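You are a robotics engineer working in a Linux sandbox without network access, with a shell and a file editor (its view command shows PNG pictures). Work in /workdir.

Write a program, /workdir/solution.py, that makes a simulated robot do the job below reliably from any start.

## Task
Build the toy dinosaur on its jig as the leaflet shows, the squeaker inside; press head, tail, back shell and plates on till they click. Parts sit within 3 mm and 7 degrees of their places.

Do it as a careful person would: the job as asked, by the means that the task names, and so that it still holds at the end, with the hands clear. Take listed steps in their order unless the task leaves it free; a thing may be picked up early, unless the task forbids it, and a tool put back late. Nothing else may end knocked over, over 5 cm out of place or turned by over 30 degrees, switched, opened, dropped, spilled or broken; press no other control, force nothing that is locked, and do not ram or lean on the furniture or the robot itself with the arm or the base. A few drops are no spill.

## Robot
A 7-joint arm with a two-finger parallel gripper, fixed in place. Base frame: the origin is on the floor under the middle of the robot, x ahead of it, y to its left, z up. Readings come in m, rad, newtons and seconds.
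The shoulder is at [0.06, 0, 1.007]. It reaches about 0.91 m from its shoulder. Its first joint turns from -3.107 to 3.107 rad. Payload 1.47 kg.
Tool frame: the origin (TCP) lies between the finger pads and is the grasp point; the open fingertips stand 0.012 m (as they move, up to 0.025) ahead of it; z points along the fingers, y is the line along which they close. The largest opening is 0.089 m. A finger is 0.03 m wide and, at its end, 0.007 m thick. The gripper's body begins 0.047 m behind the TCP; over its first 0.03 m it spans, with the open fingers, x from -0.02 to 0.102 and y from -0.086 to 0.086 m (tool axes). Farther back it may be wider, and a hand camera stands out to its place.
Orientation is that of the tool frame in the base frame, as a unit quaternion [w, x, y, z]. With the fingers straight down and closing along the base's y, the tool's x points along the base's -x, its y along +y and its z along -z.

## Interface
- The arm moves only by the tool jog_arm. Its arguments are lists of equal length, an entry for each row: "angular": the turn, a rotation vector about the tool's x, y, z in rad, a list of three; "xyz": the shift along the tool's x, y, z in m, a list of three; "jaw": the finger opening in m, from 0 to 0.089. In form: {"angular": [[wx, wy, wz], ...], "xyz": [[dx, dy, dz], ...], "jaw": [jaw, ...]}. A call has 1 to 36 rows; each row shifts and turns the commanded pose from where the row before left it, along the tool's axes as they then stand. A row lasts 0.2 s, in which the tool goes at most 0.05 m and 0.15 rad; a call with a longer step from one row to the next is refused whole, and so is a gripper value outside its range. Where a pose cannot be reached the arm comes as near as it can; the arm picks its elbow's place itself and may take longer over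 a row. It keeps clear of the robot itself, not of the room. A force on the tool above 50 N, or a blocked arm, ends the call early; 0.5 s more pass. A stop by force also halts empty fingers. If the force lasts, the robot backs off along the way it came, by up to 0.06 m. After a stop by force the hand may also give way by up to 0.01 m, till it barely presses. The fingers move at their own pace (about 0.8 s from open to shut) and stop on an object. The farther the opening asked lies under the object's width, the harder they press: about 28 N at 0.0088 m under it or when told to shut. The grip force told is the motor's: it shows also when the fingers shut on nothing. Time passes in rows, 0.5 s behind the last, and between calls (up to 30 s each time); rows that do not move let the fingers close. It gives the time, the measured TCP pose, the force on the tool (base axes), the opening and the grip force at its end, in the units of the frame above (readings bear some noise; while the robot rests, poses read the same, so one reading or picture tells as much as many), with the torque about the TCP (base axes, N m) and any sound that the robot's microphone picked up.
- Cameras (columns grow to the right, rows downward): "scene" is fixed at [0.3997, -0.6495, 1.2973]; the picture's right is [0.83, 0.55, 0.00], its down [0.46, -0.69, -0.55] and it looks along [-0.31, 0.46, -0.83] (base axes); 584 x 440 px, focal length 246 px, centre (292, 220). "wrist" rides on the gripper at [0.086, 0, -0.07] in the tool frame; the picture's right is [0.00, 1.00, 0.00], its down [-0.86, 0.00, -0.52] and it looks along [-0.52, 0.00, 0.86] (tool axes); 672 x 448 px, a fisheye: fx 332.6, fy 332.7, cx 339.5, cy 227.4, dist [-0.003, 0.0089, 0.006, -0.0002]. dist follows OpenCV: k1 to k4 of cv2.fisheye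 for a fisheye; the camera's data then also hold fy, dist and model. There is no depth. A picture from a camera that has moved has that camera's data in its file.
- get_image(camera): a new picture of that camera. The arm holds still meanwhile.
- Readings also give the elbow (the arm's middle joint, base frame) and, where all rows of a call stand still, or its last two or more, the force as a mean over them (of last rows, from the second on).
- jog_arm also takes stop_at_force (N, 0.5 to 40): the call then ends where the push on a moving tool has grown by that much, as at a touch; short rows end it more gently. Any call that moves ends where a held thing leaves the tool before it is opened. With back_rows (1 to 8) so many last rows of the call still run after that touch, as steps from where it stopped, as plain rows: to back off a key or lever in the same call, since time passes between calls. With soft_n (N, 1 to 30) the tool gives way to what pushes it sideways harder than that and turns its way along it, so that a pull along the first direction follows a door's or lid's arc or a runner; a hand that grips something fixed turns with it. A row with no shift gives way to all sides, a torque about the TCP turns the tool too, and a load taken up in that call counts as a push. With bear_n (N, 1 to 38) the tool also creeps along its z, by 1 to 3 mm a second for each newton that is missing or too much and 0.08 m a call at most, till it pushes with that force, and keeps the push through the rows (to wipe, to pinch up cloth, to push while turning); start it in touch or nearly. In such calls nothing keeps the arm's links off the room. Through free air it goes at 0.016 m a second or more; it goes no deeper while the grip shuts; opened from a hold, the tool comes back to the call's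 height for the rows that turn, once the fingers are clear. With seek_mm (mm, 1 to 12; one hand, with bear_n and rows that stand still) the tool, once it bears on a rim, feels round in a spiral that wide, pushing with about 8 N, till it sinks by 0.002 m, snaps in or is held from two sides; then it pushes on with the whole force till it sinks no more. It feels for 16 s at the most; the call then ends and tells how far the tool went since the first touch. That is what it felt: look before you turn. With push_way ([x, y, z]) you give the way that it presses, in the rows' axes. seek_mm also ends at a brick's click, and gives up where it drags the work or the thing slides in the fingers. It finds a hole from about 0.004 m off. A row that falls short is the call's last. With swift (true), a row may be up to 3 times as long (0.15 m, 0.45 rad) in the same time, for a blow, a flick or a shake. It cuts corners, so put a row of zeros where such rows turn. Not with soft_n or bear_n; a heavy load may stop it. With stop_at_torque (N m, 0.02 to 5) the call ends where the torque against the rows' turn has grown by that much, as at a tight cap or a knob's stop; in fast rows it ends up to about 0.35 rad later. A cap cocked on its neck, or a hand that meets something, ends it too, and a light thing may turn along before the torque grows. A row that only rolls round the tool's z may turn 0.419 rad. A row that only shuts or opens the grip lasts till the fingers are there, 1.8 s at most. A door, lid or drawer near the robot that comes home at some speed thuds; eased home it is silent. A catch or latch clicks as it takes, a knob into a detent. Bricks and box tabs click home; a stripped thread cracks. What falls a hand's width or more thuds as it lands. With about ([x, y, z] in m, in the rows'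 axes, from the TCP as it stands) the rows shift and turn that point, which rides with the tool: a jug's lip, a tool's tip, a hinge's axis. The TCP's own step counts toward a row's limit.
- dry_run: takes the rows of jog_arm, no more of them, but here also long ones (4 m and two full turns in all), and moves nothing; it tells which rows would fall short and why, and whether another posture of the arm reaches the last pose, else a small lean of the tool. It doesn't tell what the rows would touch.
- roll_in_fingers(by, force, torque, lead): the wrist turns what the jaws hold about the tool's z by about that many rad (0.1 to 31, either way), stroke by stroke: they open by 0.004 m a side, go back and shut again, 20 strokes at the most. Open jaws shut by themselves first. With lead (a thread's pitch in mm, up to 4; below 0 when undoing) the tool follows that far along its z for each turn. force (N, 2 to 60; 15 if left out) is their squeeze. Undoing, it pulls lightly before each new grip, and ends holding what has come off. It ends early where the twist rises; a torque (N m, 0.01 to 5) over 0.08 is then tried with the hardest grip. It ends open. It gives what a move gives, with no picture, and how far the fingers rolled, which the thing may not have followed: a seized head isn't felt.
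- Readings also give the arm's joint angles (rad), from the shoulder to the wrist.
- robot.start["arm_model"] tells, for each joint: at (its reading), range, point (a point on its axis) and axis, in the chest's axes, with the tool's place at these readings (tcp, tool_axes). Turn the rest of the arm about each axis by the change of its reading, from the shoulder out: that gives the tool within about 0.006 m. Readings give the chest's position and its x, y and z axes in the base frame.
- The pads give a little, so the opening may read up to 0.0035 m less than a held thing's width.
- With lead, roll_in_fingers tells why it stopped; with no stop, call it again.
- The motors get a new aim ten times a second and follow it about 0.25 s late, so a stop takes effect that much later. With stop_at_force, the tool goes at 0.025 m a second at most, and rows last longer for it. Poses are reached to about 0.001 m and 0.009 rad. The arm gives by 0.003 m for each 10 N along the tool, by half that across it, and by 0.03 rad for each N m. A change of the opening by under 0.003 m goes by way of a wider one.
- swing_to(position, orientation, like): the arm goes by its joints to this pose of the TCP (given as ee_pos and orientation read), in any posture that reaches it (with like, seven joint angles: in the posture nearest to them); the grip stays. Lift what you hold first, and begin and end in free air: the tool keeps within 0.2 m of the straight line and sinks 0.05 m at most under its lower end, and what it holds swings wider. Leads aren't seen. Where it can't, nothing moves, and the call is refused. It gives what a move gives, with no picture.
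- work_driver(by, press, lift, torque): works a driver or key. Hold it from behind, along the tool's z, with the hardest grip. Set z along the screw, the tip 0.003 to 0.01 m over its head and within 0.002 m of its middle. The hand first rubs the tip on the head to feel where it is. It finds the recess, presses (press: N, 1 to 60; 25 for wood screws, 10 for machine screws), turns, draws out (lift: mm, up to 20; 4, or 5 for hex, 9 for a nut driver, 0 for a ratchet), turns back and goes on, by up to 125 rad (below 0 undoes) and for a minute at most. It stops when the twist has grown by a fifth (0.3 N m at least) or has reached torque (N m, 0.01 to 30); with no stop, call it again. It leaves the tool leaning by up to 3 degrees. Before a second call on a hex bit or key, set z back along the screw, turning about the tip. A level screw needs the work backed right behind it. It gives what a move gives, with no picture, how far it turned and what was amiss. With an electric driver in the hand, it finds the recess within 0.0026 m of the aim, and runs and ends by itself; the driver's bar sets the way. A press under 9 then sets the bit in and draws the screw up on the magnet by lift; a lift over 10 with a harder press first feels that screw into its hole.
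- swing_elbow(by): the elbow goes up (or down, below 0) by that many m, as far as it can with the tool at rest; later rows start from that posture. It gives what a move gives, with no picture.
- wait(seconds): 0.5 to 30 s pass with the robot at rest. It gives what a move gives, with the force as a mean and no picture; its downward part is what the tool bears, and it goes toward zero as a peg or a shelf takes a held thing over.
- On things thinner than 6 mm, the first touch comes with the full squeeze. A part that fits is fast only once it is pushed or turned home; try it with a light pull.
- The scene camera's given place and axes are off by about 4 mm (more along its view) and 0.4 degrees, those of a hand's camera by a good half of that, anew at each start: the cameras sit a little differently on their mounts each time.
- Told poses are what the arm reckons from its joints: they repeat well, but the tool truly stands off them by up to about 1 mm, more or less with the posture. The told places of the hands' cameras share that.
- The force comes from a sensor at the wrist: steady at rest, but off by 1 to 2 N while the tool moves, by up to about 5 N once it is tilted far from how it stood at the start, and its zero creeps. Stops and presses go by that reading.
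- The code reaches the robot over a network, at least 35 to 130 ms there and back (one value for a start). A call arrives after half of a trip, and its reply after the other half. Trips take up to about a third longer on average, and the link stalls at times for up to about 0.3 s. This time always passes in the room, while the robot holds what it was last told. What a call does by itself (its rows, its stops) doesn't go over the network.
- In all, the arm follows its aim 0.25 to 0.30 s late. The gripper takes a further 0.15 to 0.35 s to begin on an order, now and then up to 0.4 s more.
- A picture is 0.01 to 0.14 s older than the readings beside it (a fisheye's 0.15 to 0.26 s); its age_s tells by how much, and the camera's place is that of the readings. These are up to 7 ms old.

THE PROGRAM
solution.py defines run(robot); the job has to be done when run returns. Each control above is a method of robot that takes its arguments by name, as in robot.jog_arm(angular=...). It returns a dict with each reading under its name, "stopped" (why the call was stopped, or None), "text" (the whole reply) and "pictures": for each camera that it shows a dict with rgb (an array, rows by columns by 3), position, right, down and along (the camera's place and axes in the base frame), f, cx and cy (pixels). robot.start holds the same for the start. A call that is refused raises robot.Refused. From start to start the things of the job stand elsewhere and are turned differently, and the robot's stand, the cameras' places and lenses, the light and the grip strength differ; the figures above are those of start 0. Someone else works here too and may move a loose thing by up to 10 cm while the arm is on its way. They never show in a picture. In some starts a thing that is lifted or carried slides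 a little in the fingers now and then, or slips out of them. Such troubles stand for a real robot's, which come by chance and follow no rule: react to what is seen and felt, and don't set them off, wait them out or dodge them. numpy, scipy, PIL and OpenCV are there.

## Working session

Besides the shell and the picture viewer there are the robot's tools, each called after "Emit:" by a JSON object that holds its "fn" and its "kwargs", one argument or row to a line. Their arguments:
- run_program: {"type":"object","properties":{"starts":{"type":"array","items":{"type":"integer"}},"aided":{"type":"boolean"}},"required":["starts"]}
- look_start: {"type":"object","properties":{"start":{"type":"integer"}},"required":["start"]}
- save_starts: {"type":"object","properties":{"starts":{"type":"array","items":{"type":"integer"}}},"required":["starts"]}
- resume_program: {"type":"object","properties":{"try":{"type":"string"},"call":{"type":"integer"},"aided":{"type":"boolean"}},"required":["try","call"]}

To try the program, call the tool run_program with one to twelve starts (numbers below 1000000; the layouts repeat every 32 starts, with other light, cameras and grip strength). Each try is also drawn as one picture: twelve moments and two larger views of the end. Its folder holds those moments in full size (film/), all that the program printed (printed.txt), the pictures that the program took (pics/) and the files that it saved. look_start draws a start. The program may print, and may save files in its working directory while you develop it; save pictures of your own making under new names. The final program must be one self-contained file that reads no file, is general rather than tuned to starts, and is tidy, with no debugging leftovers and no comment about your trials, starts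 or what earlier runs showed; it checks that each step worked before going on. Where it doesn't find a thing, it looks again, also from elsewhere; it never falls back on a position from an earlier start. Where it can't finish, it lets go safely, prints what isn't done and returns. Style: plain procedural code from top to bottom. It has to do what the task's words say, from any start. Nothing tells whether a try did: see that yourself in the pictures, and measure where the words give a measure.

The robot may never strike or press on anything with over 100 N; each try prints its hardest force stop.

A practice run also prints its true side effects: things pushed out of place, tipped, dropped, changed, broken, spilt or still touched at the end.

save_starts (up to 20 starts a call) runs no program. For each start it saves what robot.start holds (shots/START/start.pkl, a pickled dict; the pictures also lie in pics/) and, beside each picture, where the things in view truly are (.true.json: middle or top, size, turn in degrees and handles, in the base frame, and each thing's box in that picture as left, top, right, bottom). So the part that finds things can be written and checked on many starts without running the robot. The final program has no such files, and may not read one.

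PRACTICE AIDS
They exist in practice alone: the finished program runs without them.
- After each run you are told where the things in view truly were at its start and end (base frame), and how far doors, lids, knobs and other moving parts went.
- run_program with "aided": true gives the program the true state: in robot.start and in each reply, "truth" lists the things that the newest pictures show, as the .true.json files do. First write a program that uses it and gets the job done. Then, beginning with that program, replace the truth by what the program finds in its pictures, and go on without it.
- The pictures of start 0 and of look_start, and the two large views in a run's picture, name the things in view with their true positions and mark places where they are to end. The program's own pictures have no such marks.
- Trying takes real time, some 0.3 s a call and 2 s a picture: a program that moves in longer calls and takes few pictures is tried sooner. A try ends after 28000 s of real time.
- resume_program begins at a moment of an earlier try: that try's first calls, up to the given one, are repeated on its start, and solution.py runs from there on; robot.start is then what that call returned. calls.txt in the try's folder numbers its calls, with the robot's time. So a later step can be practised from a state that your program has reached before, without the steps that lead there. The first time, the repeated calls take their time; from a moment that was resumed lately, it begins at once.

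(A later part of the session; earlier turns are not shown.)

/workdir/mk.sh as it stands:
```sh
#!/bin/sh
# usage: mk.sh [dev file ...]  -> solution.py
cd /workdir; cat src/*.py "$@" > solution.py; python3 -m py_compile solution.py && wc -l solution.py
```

```bash
cd /workdir && grep -n "clicks" src/*.py | head -30; for r in 038_start436 039_start435 040_start437 046_start503 035_start354 034_start337; do echo == $r; grep -n -B6 -A14 "pop" runs/$r/trace.txt | cut -c1-200 | head -60; done
```

```text
src/f_motion.py:12:    state["clicks"] = state.get("clicks", 0) + heard.count("snap") - heard.count("pop")
src/j_handle.py:149:def push_in(part, goal, clicks):
src/j_handle.py:151:    (entry, inside), before = np.multiply(SOCKETS[part["kind"]][:2], MM), state["clicks"]
src/j_handle.py:159:        if state["clicks"] > before and short < entry - 1.5 * MM:
src/j_handle.py:161:        if short < 1.2 * MM and not clicks or force > 3 and short > inside:
src/j_handle.py:168:    entry, clicks = SOCKETS[part["kind"]][0] * MM, part["kind"] in CLICKING and bearers[0]["kind"] != "board"
src/j_handle.py:176:        if hover(part, seen, entry + 4 * MM, aside) and push_in(part, seen, clicks):
src/j_handle.py:245:    """Presses a part home with the shut fingertips, harder each time, till it clicks."""
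src/j_handle.py:246:    plan, before = plan_press(part), state["clicks"]
src/j_handle.py:249:        if not push_down(state["tool"][2, 3] - plan["tool"][2, 3] + 9 * MM, force) or state["clicks"] != before:
src/z_run.py:107:    return state["clicks"] >= len(filled(*CLICKING))
src/z_run.py:167:    """Counts a part as built in, presses it till it clicks and checks it. Parts that rode along on it keep their places."""
src/z_run.py:246:    state.update(last_seen=None, clicks=min(state["clicks"], len(filled(*CLICKING))))
== 038_start436
120-743s c524 v103 has_stayed True [0.7 0.1 1.9]
121-747s c527 v103 come_down floor 0.0 miss [0.2 0.4 0.9]
122-750s c530 v103 pick_up True gap 9.9/10.0
123-754s c534 v104 aim hand q0.50 [-0.9 -0.2  0.7] [ -0.5 -11.   -0. ] goal [ 0.3  0.  -0.3]
124-760s c538 v105 aim hand q0.62 [-0.5 -0.1  0.5] [ 0.6 -0.2 -0.5] goal [0.4 0.5 0. ]
125-765s c542 v105 set_in ok short 6.0 F[-0.3, 0.8, 1.0] 3N:9.2 5N:0.0 8N:-0.1
126:776s c550 v105 HEARD pop
127-776s c551 v105 press large plate False 3N:8.6 6N:1.2
128-784s c558 v107 sits large plate away [-0.6  0.3  0. ] -0.1 cs-1.00
129-790s c564 v109 sits large plate away [-0.6  0.3  0. ] -0.1 cs-1.00
130-796s c570 v111 inspect large [526.5 -98.8 857.3] r0.16 -> large plate [527.2 -94.2 862.3] q0.80 L29 h77 views 2
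131-815s c576 v113 inspect large [527.2 -94.2 862.3] r0.07 -> large plate [527.2 -94.4 862.8] q0.79 L30 h77 views 2
132-815s c576 v113 plan_step large plate STAGE-slot c5.7(p0.6 q0.1) y0 s-10 d9 t30/0 m7
133-835s c583 v114 come_down floor 0.0 miss [-0.5  0.4  0.5]
134-838s c586 v114 pick_up True gap 9.9/10.0
135-842s c589 v115 aim hand q0.51 [ 0.2 -0.5  0.4] [ 0.1 -1.  -0.5] goal [-1.8  0.5  0.5]
136-846s c593 v116 aim hand q0.54 [ 0.1 -0.1  7.9] [ 0.7 -0.4  1.3] goal [-1.9  0.6  0.7]
137-855s c600 v117 aim hand q0.60 [-0.2  0.  -0.6] [ 0.3 -1.7  0.2] goal [-2.2  0.1  0.7]
138-859s c602 v117 set_in ok short -7.1 F[0.6, 0.0, 0.2] 3N:13.5 5N:9.4! 3N:22.4
139-869s c612 v119 inspect large [ 520.3 -356.2  770.4] r0.07 -> large plate [ 519.6 -355.6  769.5] q0.75 L0 h91 views 2
140-881s c618 v121 sits back home [ 1.4 -0.4  0.4] -0.2 cs0.88
== 039_start435
128-844s c601 v115 inspect medium [ 639.6 -172.6  757.9] r0.07 -> medium plate [ 640.4 -172.7  758. ] q0.80 L0 h161 views 2 truth [ 2.4 -0.7  0. ] L0
129-844s c601 v115 plan_step medium plate c0.9(p0.1 q0.4) y0 s6 d7 t15/15 m7
130-859s c611 v116 pick_up True gap 10.1/10.0
131-863s c615 v117 aim hand q0.74 [-0.7 -0.5 -0.1] [ 0.9  0.5 -1.2] truth [ 1.5 -1.3  1.1] L0 goal [0.1 0.1 0.2]
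132-868s c619 v118 aim hand q0.75 [-0.5 -0.3  0.2] [0.1 0.2 0.1] truth [ 1.4 -0.8  0.6] L0 goal [0.  0.3 0.3]
133-876s c626 v119 aim hand q0.65 [-0.3  0.   0.3] [ 0.2  0.3 -0.4] truth [ 1.7 -1.  -0.1] L1 goal [-0.7  2.2  2. ]
134:880s c629 v119 HEARD pop
135-881s c630 v119 HEARD snap
136-881s c630 v119 set_in ok short 5.6 F[0.4, -2.3, 1.8] 3N:6.5 5N:0.5 3N:9.0 5N:0.3 8N:0.7
137-892s c637 v119 HEARD snap
138-893s c638 v119 press medium plate True 3N:16.2
139-901s c645 v121 sits medium plate home [-1.1 -0.   0.4] -0.8 cs0.92
140-909s c651 v123 inspect small [ 489.8 -239.8  754.5] r0.07 -> small plate [ 488.7 -239.3  754.5] q0.76 L0 h135 views 2 truth [ 1.7 -1.3  0.5] L0
141-909s c651 v123 plan_step small plate c1.1(p0.0 q0.4) y0 s-8 d5 t0/0 m7
142-920s c658 v124 come_down floor 0.0 miss [ 0.2 -0.9  0.4]
143-924s c661 v124 pick_up True gap 10.1/10.0
144-931s c667 v125 aim hand q0.50 [ 0.3 -0.4  9.8] [ 0.6  8.3 -0.4] truth [ 0.1  2.  -9.9] L2 goal [ 0.2 -1.1  0.1]
145-935s c671 v126 aim hand q0.48 [-0.1 -0.   0.6] [-0.5 -2.2 -0.3] truth [  0.7   0.4 -11. ] L9 goal [ 0.1 -1.2 -0. ]
146-941s c675 v126 set_in ok short 0.0 F[0.2, 0.0, 1.7] 3N:14.5 5N:0.0 8N:0.2
147-953s c683 v126 press small plate False 3N:20.7!
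148-960s c690 v128 sits small plate away [-1.2 -0.1 -0. ] -0.3 cs-1.00
== 040_start437
130-896s c582 v115 plan_step small plate c0.9(p0.1 q0.4) y0 s-6 d5 t15/15 m7
131-902s c586 v116 has_stayed True [-0.2  0.3 -1.1]
132-907s c589 v116 come_down floor 0.0 miss [-0.6 -0.3  0.8]
133-911s c592 v116 pick_up True gap 9.9/10.0
134-915s c596 v117 aim hand q0.59 [-0.5 -0.3 -0.7] [-0.5  0.6  0.7] goal [-0.7 -0.3 -0.1]
135-921s c600 v118 aim hand q0.75 [ 0.6 -0.2 -1. ] [ 0.8 -0.5 -0.1] goal [-0.9 -0.6  0. ]
136:927s c604 v118 HEARD pop
137-929s c607 v119 aim hand q0.74 [ 0.5 -0.1 -0.5] [0.3 0.3 0.1] goal [-0.9 -0.4 -0.1]
138-933s c610 v119 HEARD snap
139-936s c614 v120 aim hand q0.77 [ 0.1 -0.1 -0.6] [ 0.3 -0.2  0.2] goal [-4.  -7.7  2.8]
140-944s c621 v121 aim hand q0.66 [ 0.4 -0.1  0.2] [-1.1  1.1 -1.3] goal [-1.3 -2.   0.9]
141-951s c628 v122 aim hand q0.71 [ 0.1  0.2 -0.3] [0.4 0.1 0.3] goal [-0.6 -0.5  1.3]
142-958s c635 v123 aim hand q0.65 [-0.1 -0.1  0.1] [-0.2  0.2 -0.2] goal [-0.9 -0.3  1.4]
143-966s c642 v124 aim hand q0.67 [0.5 0.3 0. ] [ 0.  -0.9  0.3] goal [-0.6  0.4  0.9]
144-973s c649 v125 aim hand q0.73 [-0.1 -0.2 -0.6] [-0.  -0.  -0.1] goal [-1.2  0.1  1.4]
145-980s c656 v126 aim hand q0.69 [0.2 0.1 0. ] [-0.1  0.2 -0.2] goal [-1.4 -0.2  1.4]
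146-987s c663 v127 aim hand q0.70 [ 0.2 -0.2 -0.1] [ 0.3 -0.5  0.1] goal [-1.6 -0.3  1.4]
147-995s c670 v128 aim hand q0.69 [ 0.5  0.1 -0.7] [ 0.1 -0.2  1.3] goal [-1.5 -0.4  1.3]
148-1000s c674 v128 set_in FAILED short 17.7 F[-0.4, -0.4, -0.9] 3N:5.8 5N:0.6 3N:3.4 5N:1.8 3N:2.9 5N:1.1 3N:0.5 5N:0.3 3N:0.5 5N:0.3 3N:2.0 5N:0.2 3N:1.6 5N:0.2 3N:1.7 5N:0.3 3N:1.3 5N:0.5 3N:1.6 5N
149-1000s c674 v128 deliver FAILED gap 9.9
150:1001s c675 v128 HEARD pop
151-1005s c680 v130 aim hand q0.68 [-0.4  0.5  0.3] [-0.1 -0.3  0.1] goal [0. 0. 0.]
152-1015s c686 v130 give_up set down
153-1023s c693 v132 inspect small [552.5 377.5 754.5] r0.07 -> small plate [620.2 414.3 747. ] q0.82 L76 h-151 views 2
154-1032s c699 v134 inspect small [552.5 377.5 754.5] r0.16 -> small plate [620.  414.4 745.3] q0.81 L75 h-152 views 2
155-1041s c705 v136 inspect small [620.  414.4 745.3] r0.07 -> small plate [619.6 414.1 747. ] q0.80 L76 h-150 views 2
156-1049s c711 v138 sits back away [-0.2 -0.1  0.1] 0.0 cs-1.00
157-1056s c717 v140 locate FAILED belly
158-1056s c717 v140 sits back away [-0.2 -0.1  0.1] 0.0 cs-1.00
159-1063s c723 v142 locate FAILED belly
160-1063s c723 v142 sits back away [-0.2 -0.1  0.1] 0.0 cs-1.00
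161-1139s c735 v146 inspect back [460.9 176.9 823.7] r0.16 -> back [467.8 182.9 833.2] q0.66 L6 h64 UNSURE views 4
162-1201s c744 v149 inspect back [467.8 182.9 833.2] r0.07 -> back [467.9 182.5 834.2] q0.66 L6 h64 views 3
163-1201s c744 v149 plan_step back STAGE-upright c3.6(p0.1 q0.0) y0 s0 d6 t6/0 m7
164-1242s c751 v150 come_down floor 0.0 miss [-0.2  0.4  0.5]
== 046_start503
158-1110s c720 v142 inspect small [500.6   9.1 745. ] r0.07 -> small plate [500.6   9.5 745. ] q0.80 L90 h-57 views 2 truth [ 1.6 -0.5  0. ] L90
159-1117s c726 v144 sits back home [-0.3  0.2  0.8] 0.4 cs0.78
160-1117s c726 v144 plan_step small plate c14.8(p0.8 q6.7) y2.5 s12 d2 t0/90 m7
161-1142s c738 v145 pick_up True gap 15.9/15.8
162-1150s c744 v146 aim hand q0.65 [ 0.5 -0.6 -1. ] [ 2.4  0.4 -1.1] truth [ 0.7 -1.4  0.7] L1 goal [ 0.1 -0.5 -0.6]
163-1155s c748 v147 aim hand q0.63 [ 0.5 -0.2 -0.6] [-0.4  0.1  0.2] truth [ 0.9 -1.2 -0. ] L1 goal [-1.  -0.5 -0.3]
164:1158s c750 v147 HEARD snap, pop
165-1161s c752 v147 set_in ok short 1.0 F[2.2, -2.5, -3.2] 3N:13.5 5N:0.2 8N:0.0
166-1176s c764 v147 press small plate False 3N:10.4 6N:0.3
167-1184s c771 v149 sits small plate home [-0.6  0.1  0.4] 1.6 cs0.95
168-1191s c777 v151 inspect medium [ 566.9 -129.1  757.9] r0.07 -> medium plate [ 567.5 -128.5  758.1] q0.80 L0 h153 views 2 truth [ 1.5 -0.5  0.1] L0
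169-1191s c777 v151 plan_step medium plate c0.9(p0.1 q0.4) y0 s6 d7 t15/15 m7
170-1204s c784 v152 come_down floor 0.0 miss [-0.6  0.3  0.3]
171-1208s c787 v152 pick_up True gap 10.0/10.0
172-1211s c791 v153 aim hand q0.71 [ 0.1  0.  -0. ] [ 0.   1.4 -0.3] truth [ 0.8 -0.7 -0.3] L0 goal [ 0.3  0.1 -0. ]
173-1216s c795 v154 aim hand q0.72 [ 0.1  0.1 -0.2] [ 0.1  0.9 -0.1] truth [ 0.7 -0.9  0.7] L1 goal [-0.1  0.1  0.6]
174-1220s c797 v154 HEARD snap
175-1220s c797 v154 set_in ok short -0.7 F[-0.3, 0.6, 1.3] 3N:15.4
176-1232s c806 v154 press medium plate False 3N:13.2 6N:0.1
177-1240s c813 v156 sits medium plate home [-0.9  0.3 -0.2] -0.2 cs0.97
178-1247s c819 v158 inspect large [ 519.7 -306.4  769.6] r0.07 -> large plate [ 519.1 -306.3  769.8] q0.84 L1 h91 views 2 truth [ 1.1 -1.3  0.8] L0
== 035_start354
173-1262s c777 v158 come_down FAILED at 64.3
174-1264s c779 v158 pick_up False gap 0.0/43.0
175-1275s c787 v160 inspect large [ 485.2 -158.2  745. ] r0.07 -> large plate [ 485.  -158.2  744.9] q0.81 L90 h-60 views 2 truth [-0.   0.8 -0.1] L90
176-1275s c787 v160 plan_step large plate STAGE-lying c31.1(p7.6 q1.8) y6 s-12 d3 t45/45 m7
177-1275s c787 v160 plan_drag [ -0.  -13.8   0. ] tilt 46 c4.1
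178-1302s c796 v160 stroke_over  3N:0.4 moved 13 F[-0.2, 1.3, 4.0]
179:1311s c801 v161 HEARD pop
180-1312s c803 v162 inspect large [ 485.  -158.2  744.9] r0.07 -> large plate [ 486.  -167.1  744.9] q0.80 L90 h-59 views 2 truth [ 1.   0.9 -0.1] L90
181-1312s c803 v162 plan_step large plate STAGE-lying c27.0(p5.8 q1.4) y6 s12 d3 t30/30 m7
182-1329s c810 v163 come_down FAILED at 48.1
183-1332s c812 v163 pick_up False gap 17.5/43.0
184-1339s c819 v165 inspect large [ 486.  -167.1  744.6] r0.07 -> large plate [ 486.2 -167.3  744.9] q0.80 L90 h-60 views 2 truth [ 1.2  0.7 -0.1] L90
185-1339s c819 v165 plan_step large plate STAGE-lying c27.8(p6.5 q1.4) y6 s-12 d3 t30/30 m7
186-1364s c826 v166 come_down FAILED at 47.2
187-1366s c828 v166 pick_up False gap -1.0/43.0
188-1376s c835 v168 inspect large [ 486.  -167.1  744.7] r0.07 -> large plate [ 486.1 -167.2  744.9] q0.78 L90 h-59 views 2 truth [ 1.1  0.8 -0.1] L90
189-1376s c835 v168 plan_step large plate STAGE-lying c28.1(p4.6 q1.8) y6 s-12 d3 t45/45 m7
190-1402s c843 v169 come_down FAILED at 39.2
191-1404s c845 v169 pick_up False gap -1.0/43.0
192-1414s c852 v171 inspect large [ 485.9 -167.   745. ] r0.07 -> large plate [ 486.2 -167.1  744.9] q0.79 L90 h-59 views 2 truth [ 1.2  0.9 -0.1] L90
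193-1414s c852 v171 plan_step large plate STAGE-lying c28.5(p5.8 q1.4) y6 s12 d3 t30/30 m7
== 034_start337
103-612s c456 v93 come_down floor 0.0 miss [-0.6 -0.1 -0.8]
104-615s c459 v93 pick_up True gap 9.9/10.0
105-619s c463 v94 aim hand q0.72 [-1.3  0.8 -0.5] [1.3 1.6 0.6] truth [-0.4 -3.3  0.4] L1 goal [ 0.1 -0.2 -0.1]
106-623s c467 v95 aim hand q0.80 [-0.6  0.2  0.1] [0.3 0.2 0.1] truth [-0.4 -2.1 -0.1] L2 goal [ 0.1 -0.   0.2]
107-630s c474 v96 aim hand q0.77 [0.1 0.1 0.6] [ 0.4 -0.3  0. ] truth [-0.5 -2.7 -0.4] L1 goal [ 0.2 -0.3  0. ]
108-636s c481 v97 aim hand q0.78 [ 0.  -0.3  0.2] [ 0.   0.2 -0.4] truth [-0.4 -2.3 -0.2] L2 goal [ 0.5 -0.3  0.1]
109:639s c483 v97 HEARD pop
110-640s c484 v97 HEARD snap
111-642s c485 v97 set_in ok short 0.8 F[-0.9, 0.6, 0.9] 3N:4.7 5N:0.0 3N:4.6 5N:0.0 3N:13.1 5N:1.2 8N:-0.1
112-654s c495 v97 press medium plate False 3N:11.0 6N:0.0
113-661s c502 v99 sits medium plate home [-0.1  0.2  0.7] 0.4 cs0.98
114-668s c508 v101 inspect large [ 648.6 -337.3  758. ] r0.07 -> medium plate [ 645.6 -336.5  758. ] q0.82 L0 h85 views 2 truth [-0.4 -0.5 -0. ] L0
115-675s c514 v103 inspect large [ 520.2 -405.7  772.5] r0.07 -> large plate [ 517.6 -405.5  768.5] q0.83 L1 h91 views 2 truth [-0.4 -0.5 -0.5] L0
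116-675s c514 v103 plan_step large plate c1.1(p0.0 q0.3) y0 s6 d6 t1/0 m7
117-687s c521 v104 come_down floor 0.0 miss [-0.8 -0.2 -0.2]
118-691s c524 v104 pick_up True gap 9.9/10.0
119-695s c529 v105 aim hand q0.78 [-0.1  0.7 -0.4] [ 1.6 -0.7  0.4] truth [-0.2 -0.1 -0.2] L2 goal [ 0.1 -0.1  0. ]
120-699s c533 v106 aim hand q0.73 [ 0.2  0.2 -0.1] [ 0.4  0.  -0.1] truth [-0.7 -0.4 -0. ] L0 goal [0.2 0.  0.2]
121-703s c535 v106 HEARD snap
122-703s c535 v106 set_in ok short -0.2 F[-0.5, 1.0, 0.9] 3N:15.5
123-718s c547 v106 press large plate False 3N:11.4 6N:0.1 9N:0.0 12N:0.1 16N:0.0!
```

```bash
cd /workdir && ls runs/046_start503; tail -32 runs/046_start503/trace.txt | cut -c1-180; cat runs/046_start503/printed.txt | tail -20; sed -n 745,756p runs/046_start503/calls.txt | cut -c1-400
```

```text
calls.txt
film
film.png
log.pkl
pics
printed.txt
solution.py
trace.txt
1306s c859 v163 sits large plate home [-0.7  0.1 -0.5] 0.0 cs0.99
1319s c867 v165 inspect medium [ 508.7 -501.9  758.2] r0.07 -> medium plate [ 508.3 -501.9  758. ] q0.86 L0 h52 views 2 truth [ 1.3 -0.9  0. ] L0
1319s c867 v165 plan_step medium plate c0.9(p0.1 q0.2) y0 s8 d7 t0/0 m7
1332s c875 v166 come_down floor 0.0 miss [-0.3  0.6  0.6]
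1336s c878 v166 pick_up True gap 10.0/10.0
1343s c883 v167 aim hand q0.77 [ 0.5 -0.1 -0.8] [ 0.  -1.8 -0.1] truth [ 0.7 -0.7  0.9] L0 goal [ 0.4 -0.1 -0. ]
1350s c887 v168 aim hand q0.71 [ 0.   0.2 -0.7] [0.  0.3 0.3] truth [ 0.7 -1.2  1.8] L1 goal [-0.3  0.2  0.4]
1353s c889 v168 HEARD snap
1353s c889 v168 set_in ok short 1.0 F[-0.2, -0.4, 0.4] 3N:14.6
1366s c898 v168 press medium plate False 3N:12.5 6N:0.0
1374s c905 v170 sits medium plate home [-1.1  0.3 -0.3] 0.1 cs0.97
1382s c911 v172 inspect small [ 602.5 -201.6  754.4] r0.07 -> small plate [ 601.9 -200.9  754.4] q0.80 L0 h23 views 2 truth [ 0.9 -0.9  0.4] L0
1382s c911 v172 plan_step small plate c1.1(p0.1 q0.4) y0 s8 d5 t0/0 m7
1399s c921 v173 pick_up True gap 10.0/10.0
1404s c925 v174 aim hand q0.81 [ 0.4  0.1 -0.7] [ 1.4 -0.6 -0. ] truth [ 0.7 -0.3  0.1] L1 goal [ 0.2 -0.   0.1]
1409s c929 v175 aim hand q0.79 [ 0.5 -0.1 -0.9] [ 0.3 -0.9 -0.1] truth [ 0.9 -1.   0.9] L1 goal [-0.3  0.2  0.5]
1413s c931 v175 HEARD snap
1413s c931 v175 set_in ok short 1.5 F[0.4, -0.6, -0.2] 3N:13.6
1426s c940 v175 press small plate False 3N:10.5 6N:0.0
1434s c947 v177 sits small plate home [-0.9  0.1  0.6] 0.4 cs0.95
1441s c953 v179 sits back home [ 1.2  1.  -0.1] 0.4 cs0.76
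1441s c953 v179 sits small plate home [-0.2  0.   1.4] 1.1 cs0.93
1441s c953 v179 sits medium plate home [-0.9 -0.5  1.1] -0.5 cs0.97
1441s c953 v179 sits large plate home [-0.5 -0.5  0.4] 0.6 cs0.95
1441s c953 v179 sits medium plate home [ 0.  -0.9  1.5] -0.8 cs0.93
1441s c953 v179 sits small plate home [ 0.2 -0.3  0.6] 0.3 cs0.97
1450s c959 v179 press small plate False 3N:10.6 6N:0.0
1457s c964 v179 press medium plate False 3N:12.0 6N:0.0
1468s c972 v179 press large plate False 3N:11.1 6N:0.0 9N:0.0 12N:0.0 16N:0.3
1476s c977 v179 press medium plate False 3N:11.3 6N:0.0
1484s c982 v179 press small plate False 3N:11.5 6N:0.1
1489s c984 v179 END cpu 185.162786392 MB 352 [('belly', 1), ('head', 3.25), ('small plate', 3.75)]
The belly has slipped out of the fingers.
The head has slipped out of the fingers.
The head has slipped out of the fingers.
The small plate has slipped out of the fingers.
The small plate has slipped out of the fingers.
All parts are in place, but not every click was heard.
745 1151.2 s jog_arm
746 1153.6 s jog_arm
747 1154.7 s wait
748 1154.8 s get_image
749 1156.1 s jog_arm
750 1158.2 s jog_arm
751 1159.5 s jog_arm
752 1160.8 s jog_arm
753 1162.0 s jog_arm
754 1163.3 s jog_arm
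755 1164.4 s jog_arm
756 1165.8 s jog_arm
```

```bash
cd /workdir && cat src/f_motion.py; cat dev/cfg.py dev/drop.py
```

```text
# ---------------------------------------------------------------- moving

def note(reply):
    """Keeps what a reply tells of the arm, and counts the catches that snap shut or pop open."""
    if "orientation" in reply:
        w, x, y, z = reply["orientation"]
        state["tool"] = pose(reply["ee_pos"], Rotation.from_quat([x, y, z, w]).as_matrix())
        state["gap"], state["joints"] = reply["finger_gap"], np.array(reply["joint angles"])
    heard = str(reply.get("heard"))
    state["clicks"] = state.get("clicks", 0) + heard.count("snap") - heard.count("pop")
    return reply


def between(a, b, share):
    return pose(a[:3, 3] + share * (b[:3, 3] - a[:3, 3]), a[:3, :3] @ turn(share * turn_vector(inverse(a) @ b)))


def jog(poses, **options):
    """Leads the tool through these poses, a row for each."""
    steps = [inverse(a) @ b for a, b in zip([state["tool"]] + poses, poses)]
    return note(state["robot"].jog_arm(angular=[turn_vector(step).tolist() for step in steps],
                                       xyz=[step[:3, 3].tolist() for step in steps],
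                                       jaw=[float(state["jaw"])] * len(steps), **options))


def slide(T, stride=0.025, rest=0, **options):
    """Takes the tool straight to a pose, at most a stride in each row."""
    start = state["tool"]
    far, wide = np.linalg.norm(T[:3, 3] - start[:3, 3]), np.linalg.norm(turn_vector(inverse(start) @ T))
    rows = int(np.clip(np.ceil(max(far / stride, wide / 0.08)), 1, 36 - rest))
    return jog([between(start, T, (i + 1) / rows) for i in range(rows)] + [T] * rest, **options)


def set_jaw(opening):
    opening = np.clip(opening, 0, WIDE_OPEN)
    if opening != state["jaw"]:
        state["jaw"] = opening
        jog([state["tool"]])


def push_down(depth, force):
    """Lowers the tool slowly. Tells whether it met that much force on the way."""
    return bool(slide(shifted(state["tool"], -UP * depth), stride=0.003, stop_at_force=force)["stopped"])


def swing(T, joints):
    """Goes to a pose by the joints or, where the robot refuses that, by rows along the same way."""
    x, y, z, w = Rotation.from_matrix(T[:3, :3]).as_quat().tolist()
    try:
        reply = note(state["robot"].swing_to(position=T[:3, 3].tolist(), orientation=[w, x, y, z], like=joints.tolist()))
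    except state["robot"].Refused:
        rows = int(np.abs(joints - state["joints"]).sum() / 0.04) + 2
        way = [arm_at(passing)[0] for passing in np.linspace(state["joints"], joints, rows)[1:]] + [T]
        for piece in (way[first:first + 36] for first in range(0, len(way), 36)):
            reply = jog(piece)
            if reply["stopped"] or miss(piece[-1]) > 0.01:
                break
    return not reply["stopped"] and miss(T) < 0.004


def miss(T):
    """How far the tool is from a pose, a radian counting as 0.1 m."""
    return np.linalg.norm(state["tool"][:3, 3] - T[:3, 3]) + 0.1 * np.linalg.norm(turn_vector(inverse(state["tool"]) @ T))


def take_view():
    note(state["robot"].wait(seconds=0.5))
    picture = note(state["robot"].get_image(camera="wrist"))["pictures"]["wrist"]
    return make_view(picture, state["tool"], state["gap"])


def downward(azimuth):
    """The tool's axes with the fingers straight down and the camera toward this azimuth."""
    return turn(UP * azimuth) @ np.diag([1.0, -1.0, -1.0])


def bearing(point):
    return np.arctan2(point[1] - state["shoulder"][1], point[0] - state["shoulder"][0])


def aimed_at(point, distance, R):
    """The tool pose with these axes whose camera looks at the point from this far."""
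    camera = pose(R=R) @ state["mount"]
    return pose(point - distance * camera[:3, 2] - camera[:3, 3], R)


def posture_cost(posture):
    """Larger for postures near full reach, near a joint's end or with the wrist straight or over."""
    joints = posture["joints"]
    return (2 * ramp(-posture["spare"], -0.02, -0.002) + 2 * ramp(abs(joints[6]), 2.5, 3.0)
            + 2 * ramp(-abs(joints[5]), -0.35, -0.1) * ramp(abs(np.sin(joints[4])), 0.05, 0.3) + ramp(abs(joints[4]), 1.2, 2.5)
            + ramp(-joints[1], 0.55, 0.9) + 5 * ramp(joints[3], 2.7, 2.95))


def nearest_posture(T, joints):
    return min(postures(T), key=lambda posture: np.abs(posture["joints"] - joints).sum(), default=None)


def carried_cloud():
    cloud, held = hand_cloud(state["gap"]), state["held"]
    return cloud if held is None else np.vstack([cloud, carry(held["in_hand"], held["shape"]["skin"][::4])])


def way_is_free(sky, cloud, a, b):
    for joints in np.linspace(a, b, int(np.abs(b - a).max() / 0.04) + 2):
        T, elbow, wrist = arm_at(joints)
        if headroom(sky, cloud, T, elbow, wrist) < -0.003 or np.linalg.norm((T[:3, 3] - state["shoulder"])[:2]) < 0.17:
            return False
    return True


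def route(sky, cloud, start, goal):
    """The lowest free way from one posture to another, as the postures to pass; None if there is none."""
    def raised(joints, lift, reach):
        T = arm_at(joints)[0]
        out = (T[:3, 3] - state["shoulder"]) * [1, 1, 0]
        for inward in np.linalg.norm(out) - min(reach, np.linalg.norm(out)) + np.array([0, 0.02, 0.05, 0.1]):
            posture = nearest_posture(shifted(T, lift * UP - inward * unit(out)), joints)
            if posture:
                return posture["joints"]
        return joints

    if way_is_free(sky, cloud, start, goal):
        return [goal]
    for lift, reach in ((0.03, 1), (0.06, 1), (0.05, 0.6), (0.1, 1), (0.1, 0.5), (0.16, 1), (0.16, 0.42), (0.3, 0.4)):
        a, b = raised(start, lift, reach), raised(goal, lift, reach)
        for stops in ([a, goal], [b, goal], [a, b, goal]):
            if all(way_is_free(sky, cloud, *leg) for leg in zip([start] + stops, stops)):
                return stops
    return None


def rise():
    """Takes the hand straight up into free air and, if it is close to a wall, away from that."""
    sky, cloud, (T, elbow, wrist) = travel_sky(state["held"]), carried_cloud(), arm_at(state["joints"])
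    inward = unit((state["table"][:3, 3] - T[:3, 3]) * [1, 1, 0])
    for away in np.outer((0, 0.01, 0.02, 0.04, 0.07), inward):
        lack = -headroom(sky, cloud, shifted(T, away), elbow + away, wrist + away)
        if lack < 0.5:
            break
    if 0.002 < lack < 0.5:
        slide(shifted(state["tool"], UP * min(lack + 0.004, 0.15)))
    if away.any():
        slide(shifted(state["tool"], away))


def travel(T, joints):
    """Takes the tool through free air to a pose in a given posture. Tells whether it got there."""
    rise()
    sky, cloud = travel_sky(state["held"]), carried_cloud()
    for _ in range(3):
        stops = route(sky, cloud, state["joints"], joints) or route(cv2.erode(sky, np.ones((3, 3))), cloud, state["joints"], joints)
        if stops or abs(state["joints"][2]) < 0.3:
            break
        slide(shifted(state["tool"], UP * 0.06))
    for stop in stops or []:
        pieces = int(np.abs(stop - state["joints"])[:6].max() / 1.1) + 1
        for passing in np.linspace(state["joints"], stop, pieces + 1)[1:]:
            if not swing(T if np.allclose(passing, joints) else arm_at(passing)[0], passing):
                return False
    return stops is not None


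def screened(point, eye, group):
    return any(hidden(point[None], eye, carry(thing["T"], thing["shape"]["triangles"]))[0] for thing in group)


def look_at(point, earlier=(), distance=0.2, tilts=(0, 0.35, 0.7, 0.95), azimuth=None):
    """Takes a picture of a point from a free place nearby, from another side than the earlier views saw it."""
    sky, cloud, out = travel_sky(state["held"]), carried_cloud(), bearing(point)
    screens = things("leaflet") + (built() if height_map(built())[map_cells(point[None])][0] == 0 else [])
    options = []
    for tilt in tilts:
        for side in out + 0.5 * np.arange(-5, 6):
            R = turn(tilt * np.array([np.sin(out), -np.cos(out), 0])) @ downward(side)
            along = R @ state["mount"][:3, 2]
            alike = sum(6 * ramp(-np.arccos(np.clip(along @ unit(point - camera_of(view)[:3, 3]), -1, 1)), -0.6, 0) for view in earlier)
            aside = 0 if azimuth is None else 2 * abs(wrap(side - azimuth))
            for farther in (0, 0.04, 0.09) if along[2] < -0.6 else ():
                T = aimed_at(point, distance + farther, R)
                options += [(alike + aside + 2 * abs(tilt) + 30 * farther + posture_cost(posture)
                             + 0.4 * np.abs(posture["joints"] - state["joints"]).max(), T, posture) for posture in postures(T)]
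    tries = 0
    for _, T, posture in sorted(options, key=lambda option: option[0]):
        eye = carry(T, state["mount"][:3, 3])
        if headroom(sky, cloud, T, posture["elbow"], posture["wrist"]) > 0 and not screened(point, eye, screens):
            if travel(T, posture["joints"]):
                return take_view()
            tries += 1
            if tries == 6:
                break
    return None


SEED=300; DROP_LAYOUTS=range(32); DROP_MOST=2; LIMIT=2300; LATE=0
DROP_P={'plate':0.3,'leg':0.1,'squeaker':0.3,'head':0.3,'tail':0.3,'belly':0.25,'back':0.3}


# dev: forced drops
JIGS={0: [0.413, -0.193], 1: [0.538, 0.188], 2: [0.463, -0.046], 3: [0.364, 0.293], 4: [0.393, -0.254], 5: [0.432, 0.293], 6: [0.503, -0.046], 7: [0.46, -0.195], 8: [0.529, 0.308], 9: [0.48, 0.312], 10: [0.388, 0.246], 11: [0.407, 0.228], 12: [0.461, -0.143], 13: [0.482, 0.18], 14: [0.461, -0.092], 15: [0.414, 0.232], 16: [0.454, -0.077], 17: [0.492, -0.148], 18: [0.447, 0.077], 19: [0.461, -0.093], 20: [0.524, -0.097], 21: [0.464, 0.178], 22: [0.374, -0.007], 23: [0.422, -0.076], 24: [0.448, 0.276], 25: [0.501, 0.295], 26: [0.431, -0.043], 27: [0.421, -0.055], 28: [0.424, 0.162], 29: [0.53, -0.267], 30: [0.375, -0.073], 31: [0.475, 0.299]}
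def layout(): return min(JIGS,key=lambda n:np.linalg.norm(things('jig')[0]['T'][:2,3]-JIGS[n]))
_deliver=deliver; RNG=[]; DROPPED=[]
def deliver(part,place,bearers):
    if not RNG: RNG.append(np.random.default_rng(SEED+layout())); say('LAYOUT',layout())
    rng=RNG[0]; kind=part['kind'].split()[-1]
    if layout() in DROP_LAYOUTS and DROPPED.count(kind)<DROP_MOST and rng.random()<DROP_P.get(kind,0):
        DROPPED.append(kind); rise()
        stops=route(skyline(but=[part]),carried_cloud(),state['joints'],place['joints'])
        if stops:
            way=np.vstack([np.linspace(a,b,int(np.linalg.norm(arm_at(a)[0][:3,3]-arm_at(b)[0][:3,3])/0.02+np.abs(a-b).sum()/0.1)+2) for a,b in zip([state['joints']]+stops,stops)])
            k=int(np.clip(rng.uniform(0,1.15)*len(way) if not LATE else len(way)-rng.uniform(1,LATE),1,len(way)-1))
            for i in range(0,max(k-3,0),30): jog([arm_at(j)[0] for j in way[i:min(i+30,k-3)]])
            state['jaw']=state['gap']+0.004
            jog([arm_at(j)[0] for j in way[max(k-3,0):k+4]]); jog([state['tool']]*3); set_jaw(0)
            say('FORCED DROP',part['kind'],state['tool'][:3,3]*1000,f'{k}/{len(way)} gap {state["gap"]*1000:.1f}')
    return _deliver(part,place,bearers)
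```

```bash
cd /workdir && ./mk.sh && cmp solution.py solution_clean_v9.py && awk 'length>140' solution.py | wc -l && grep -nE "open\(|pickle|truth|say\(|import os" solution.py
```

```text
2280 solution.py
0
```

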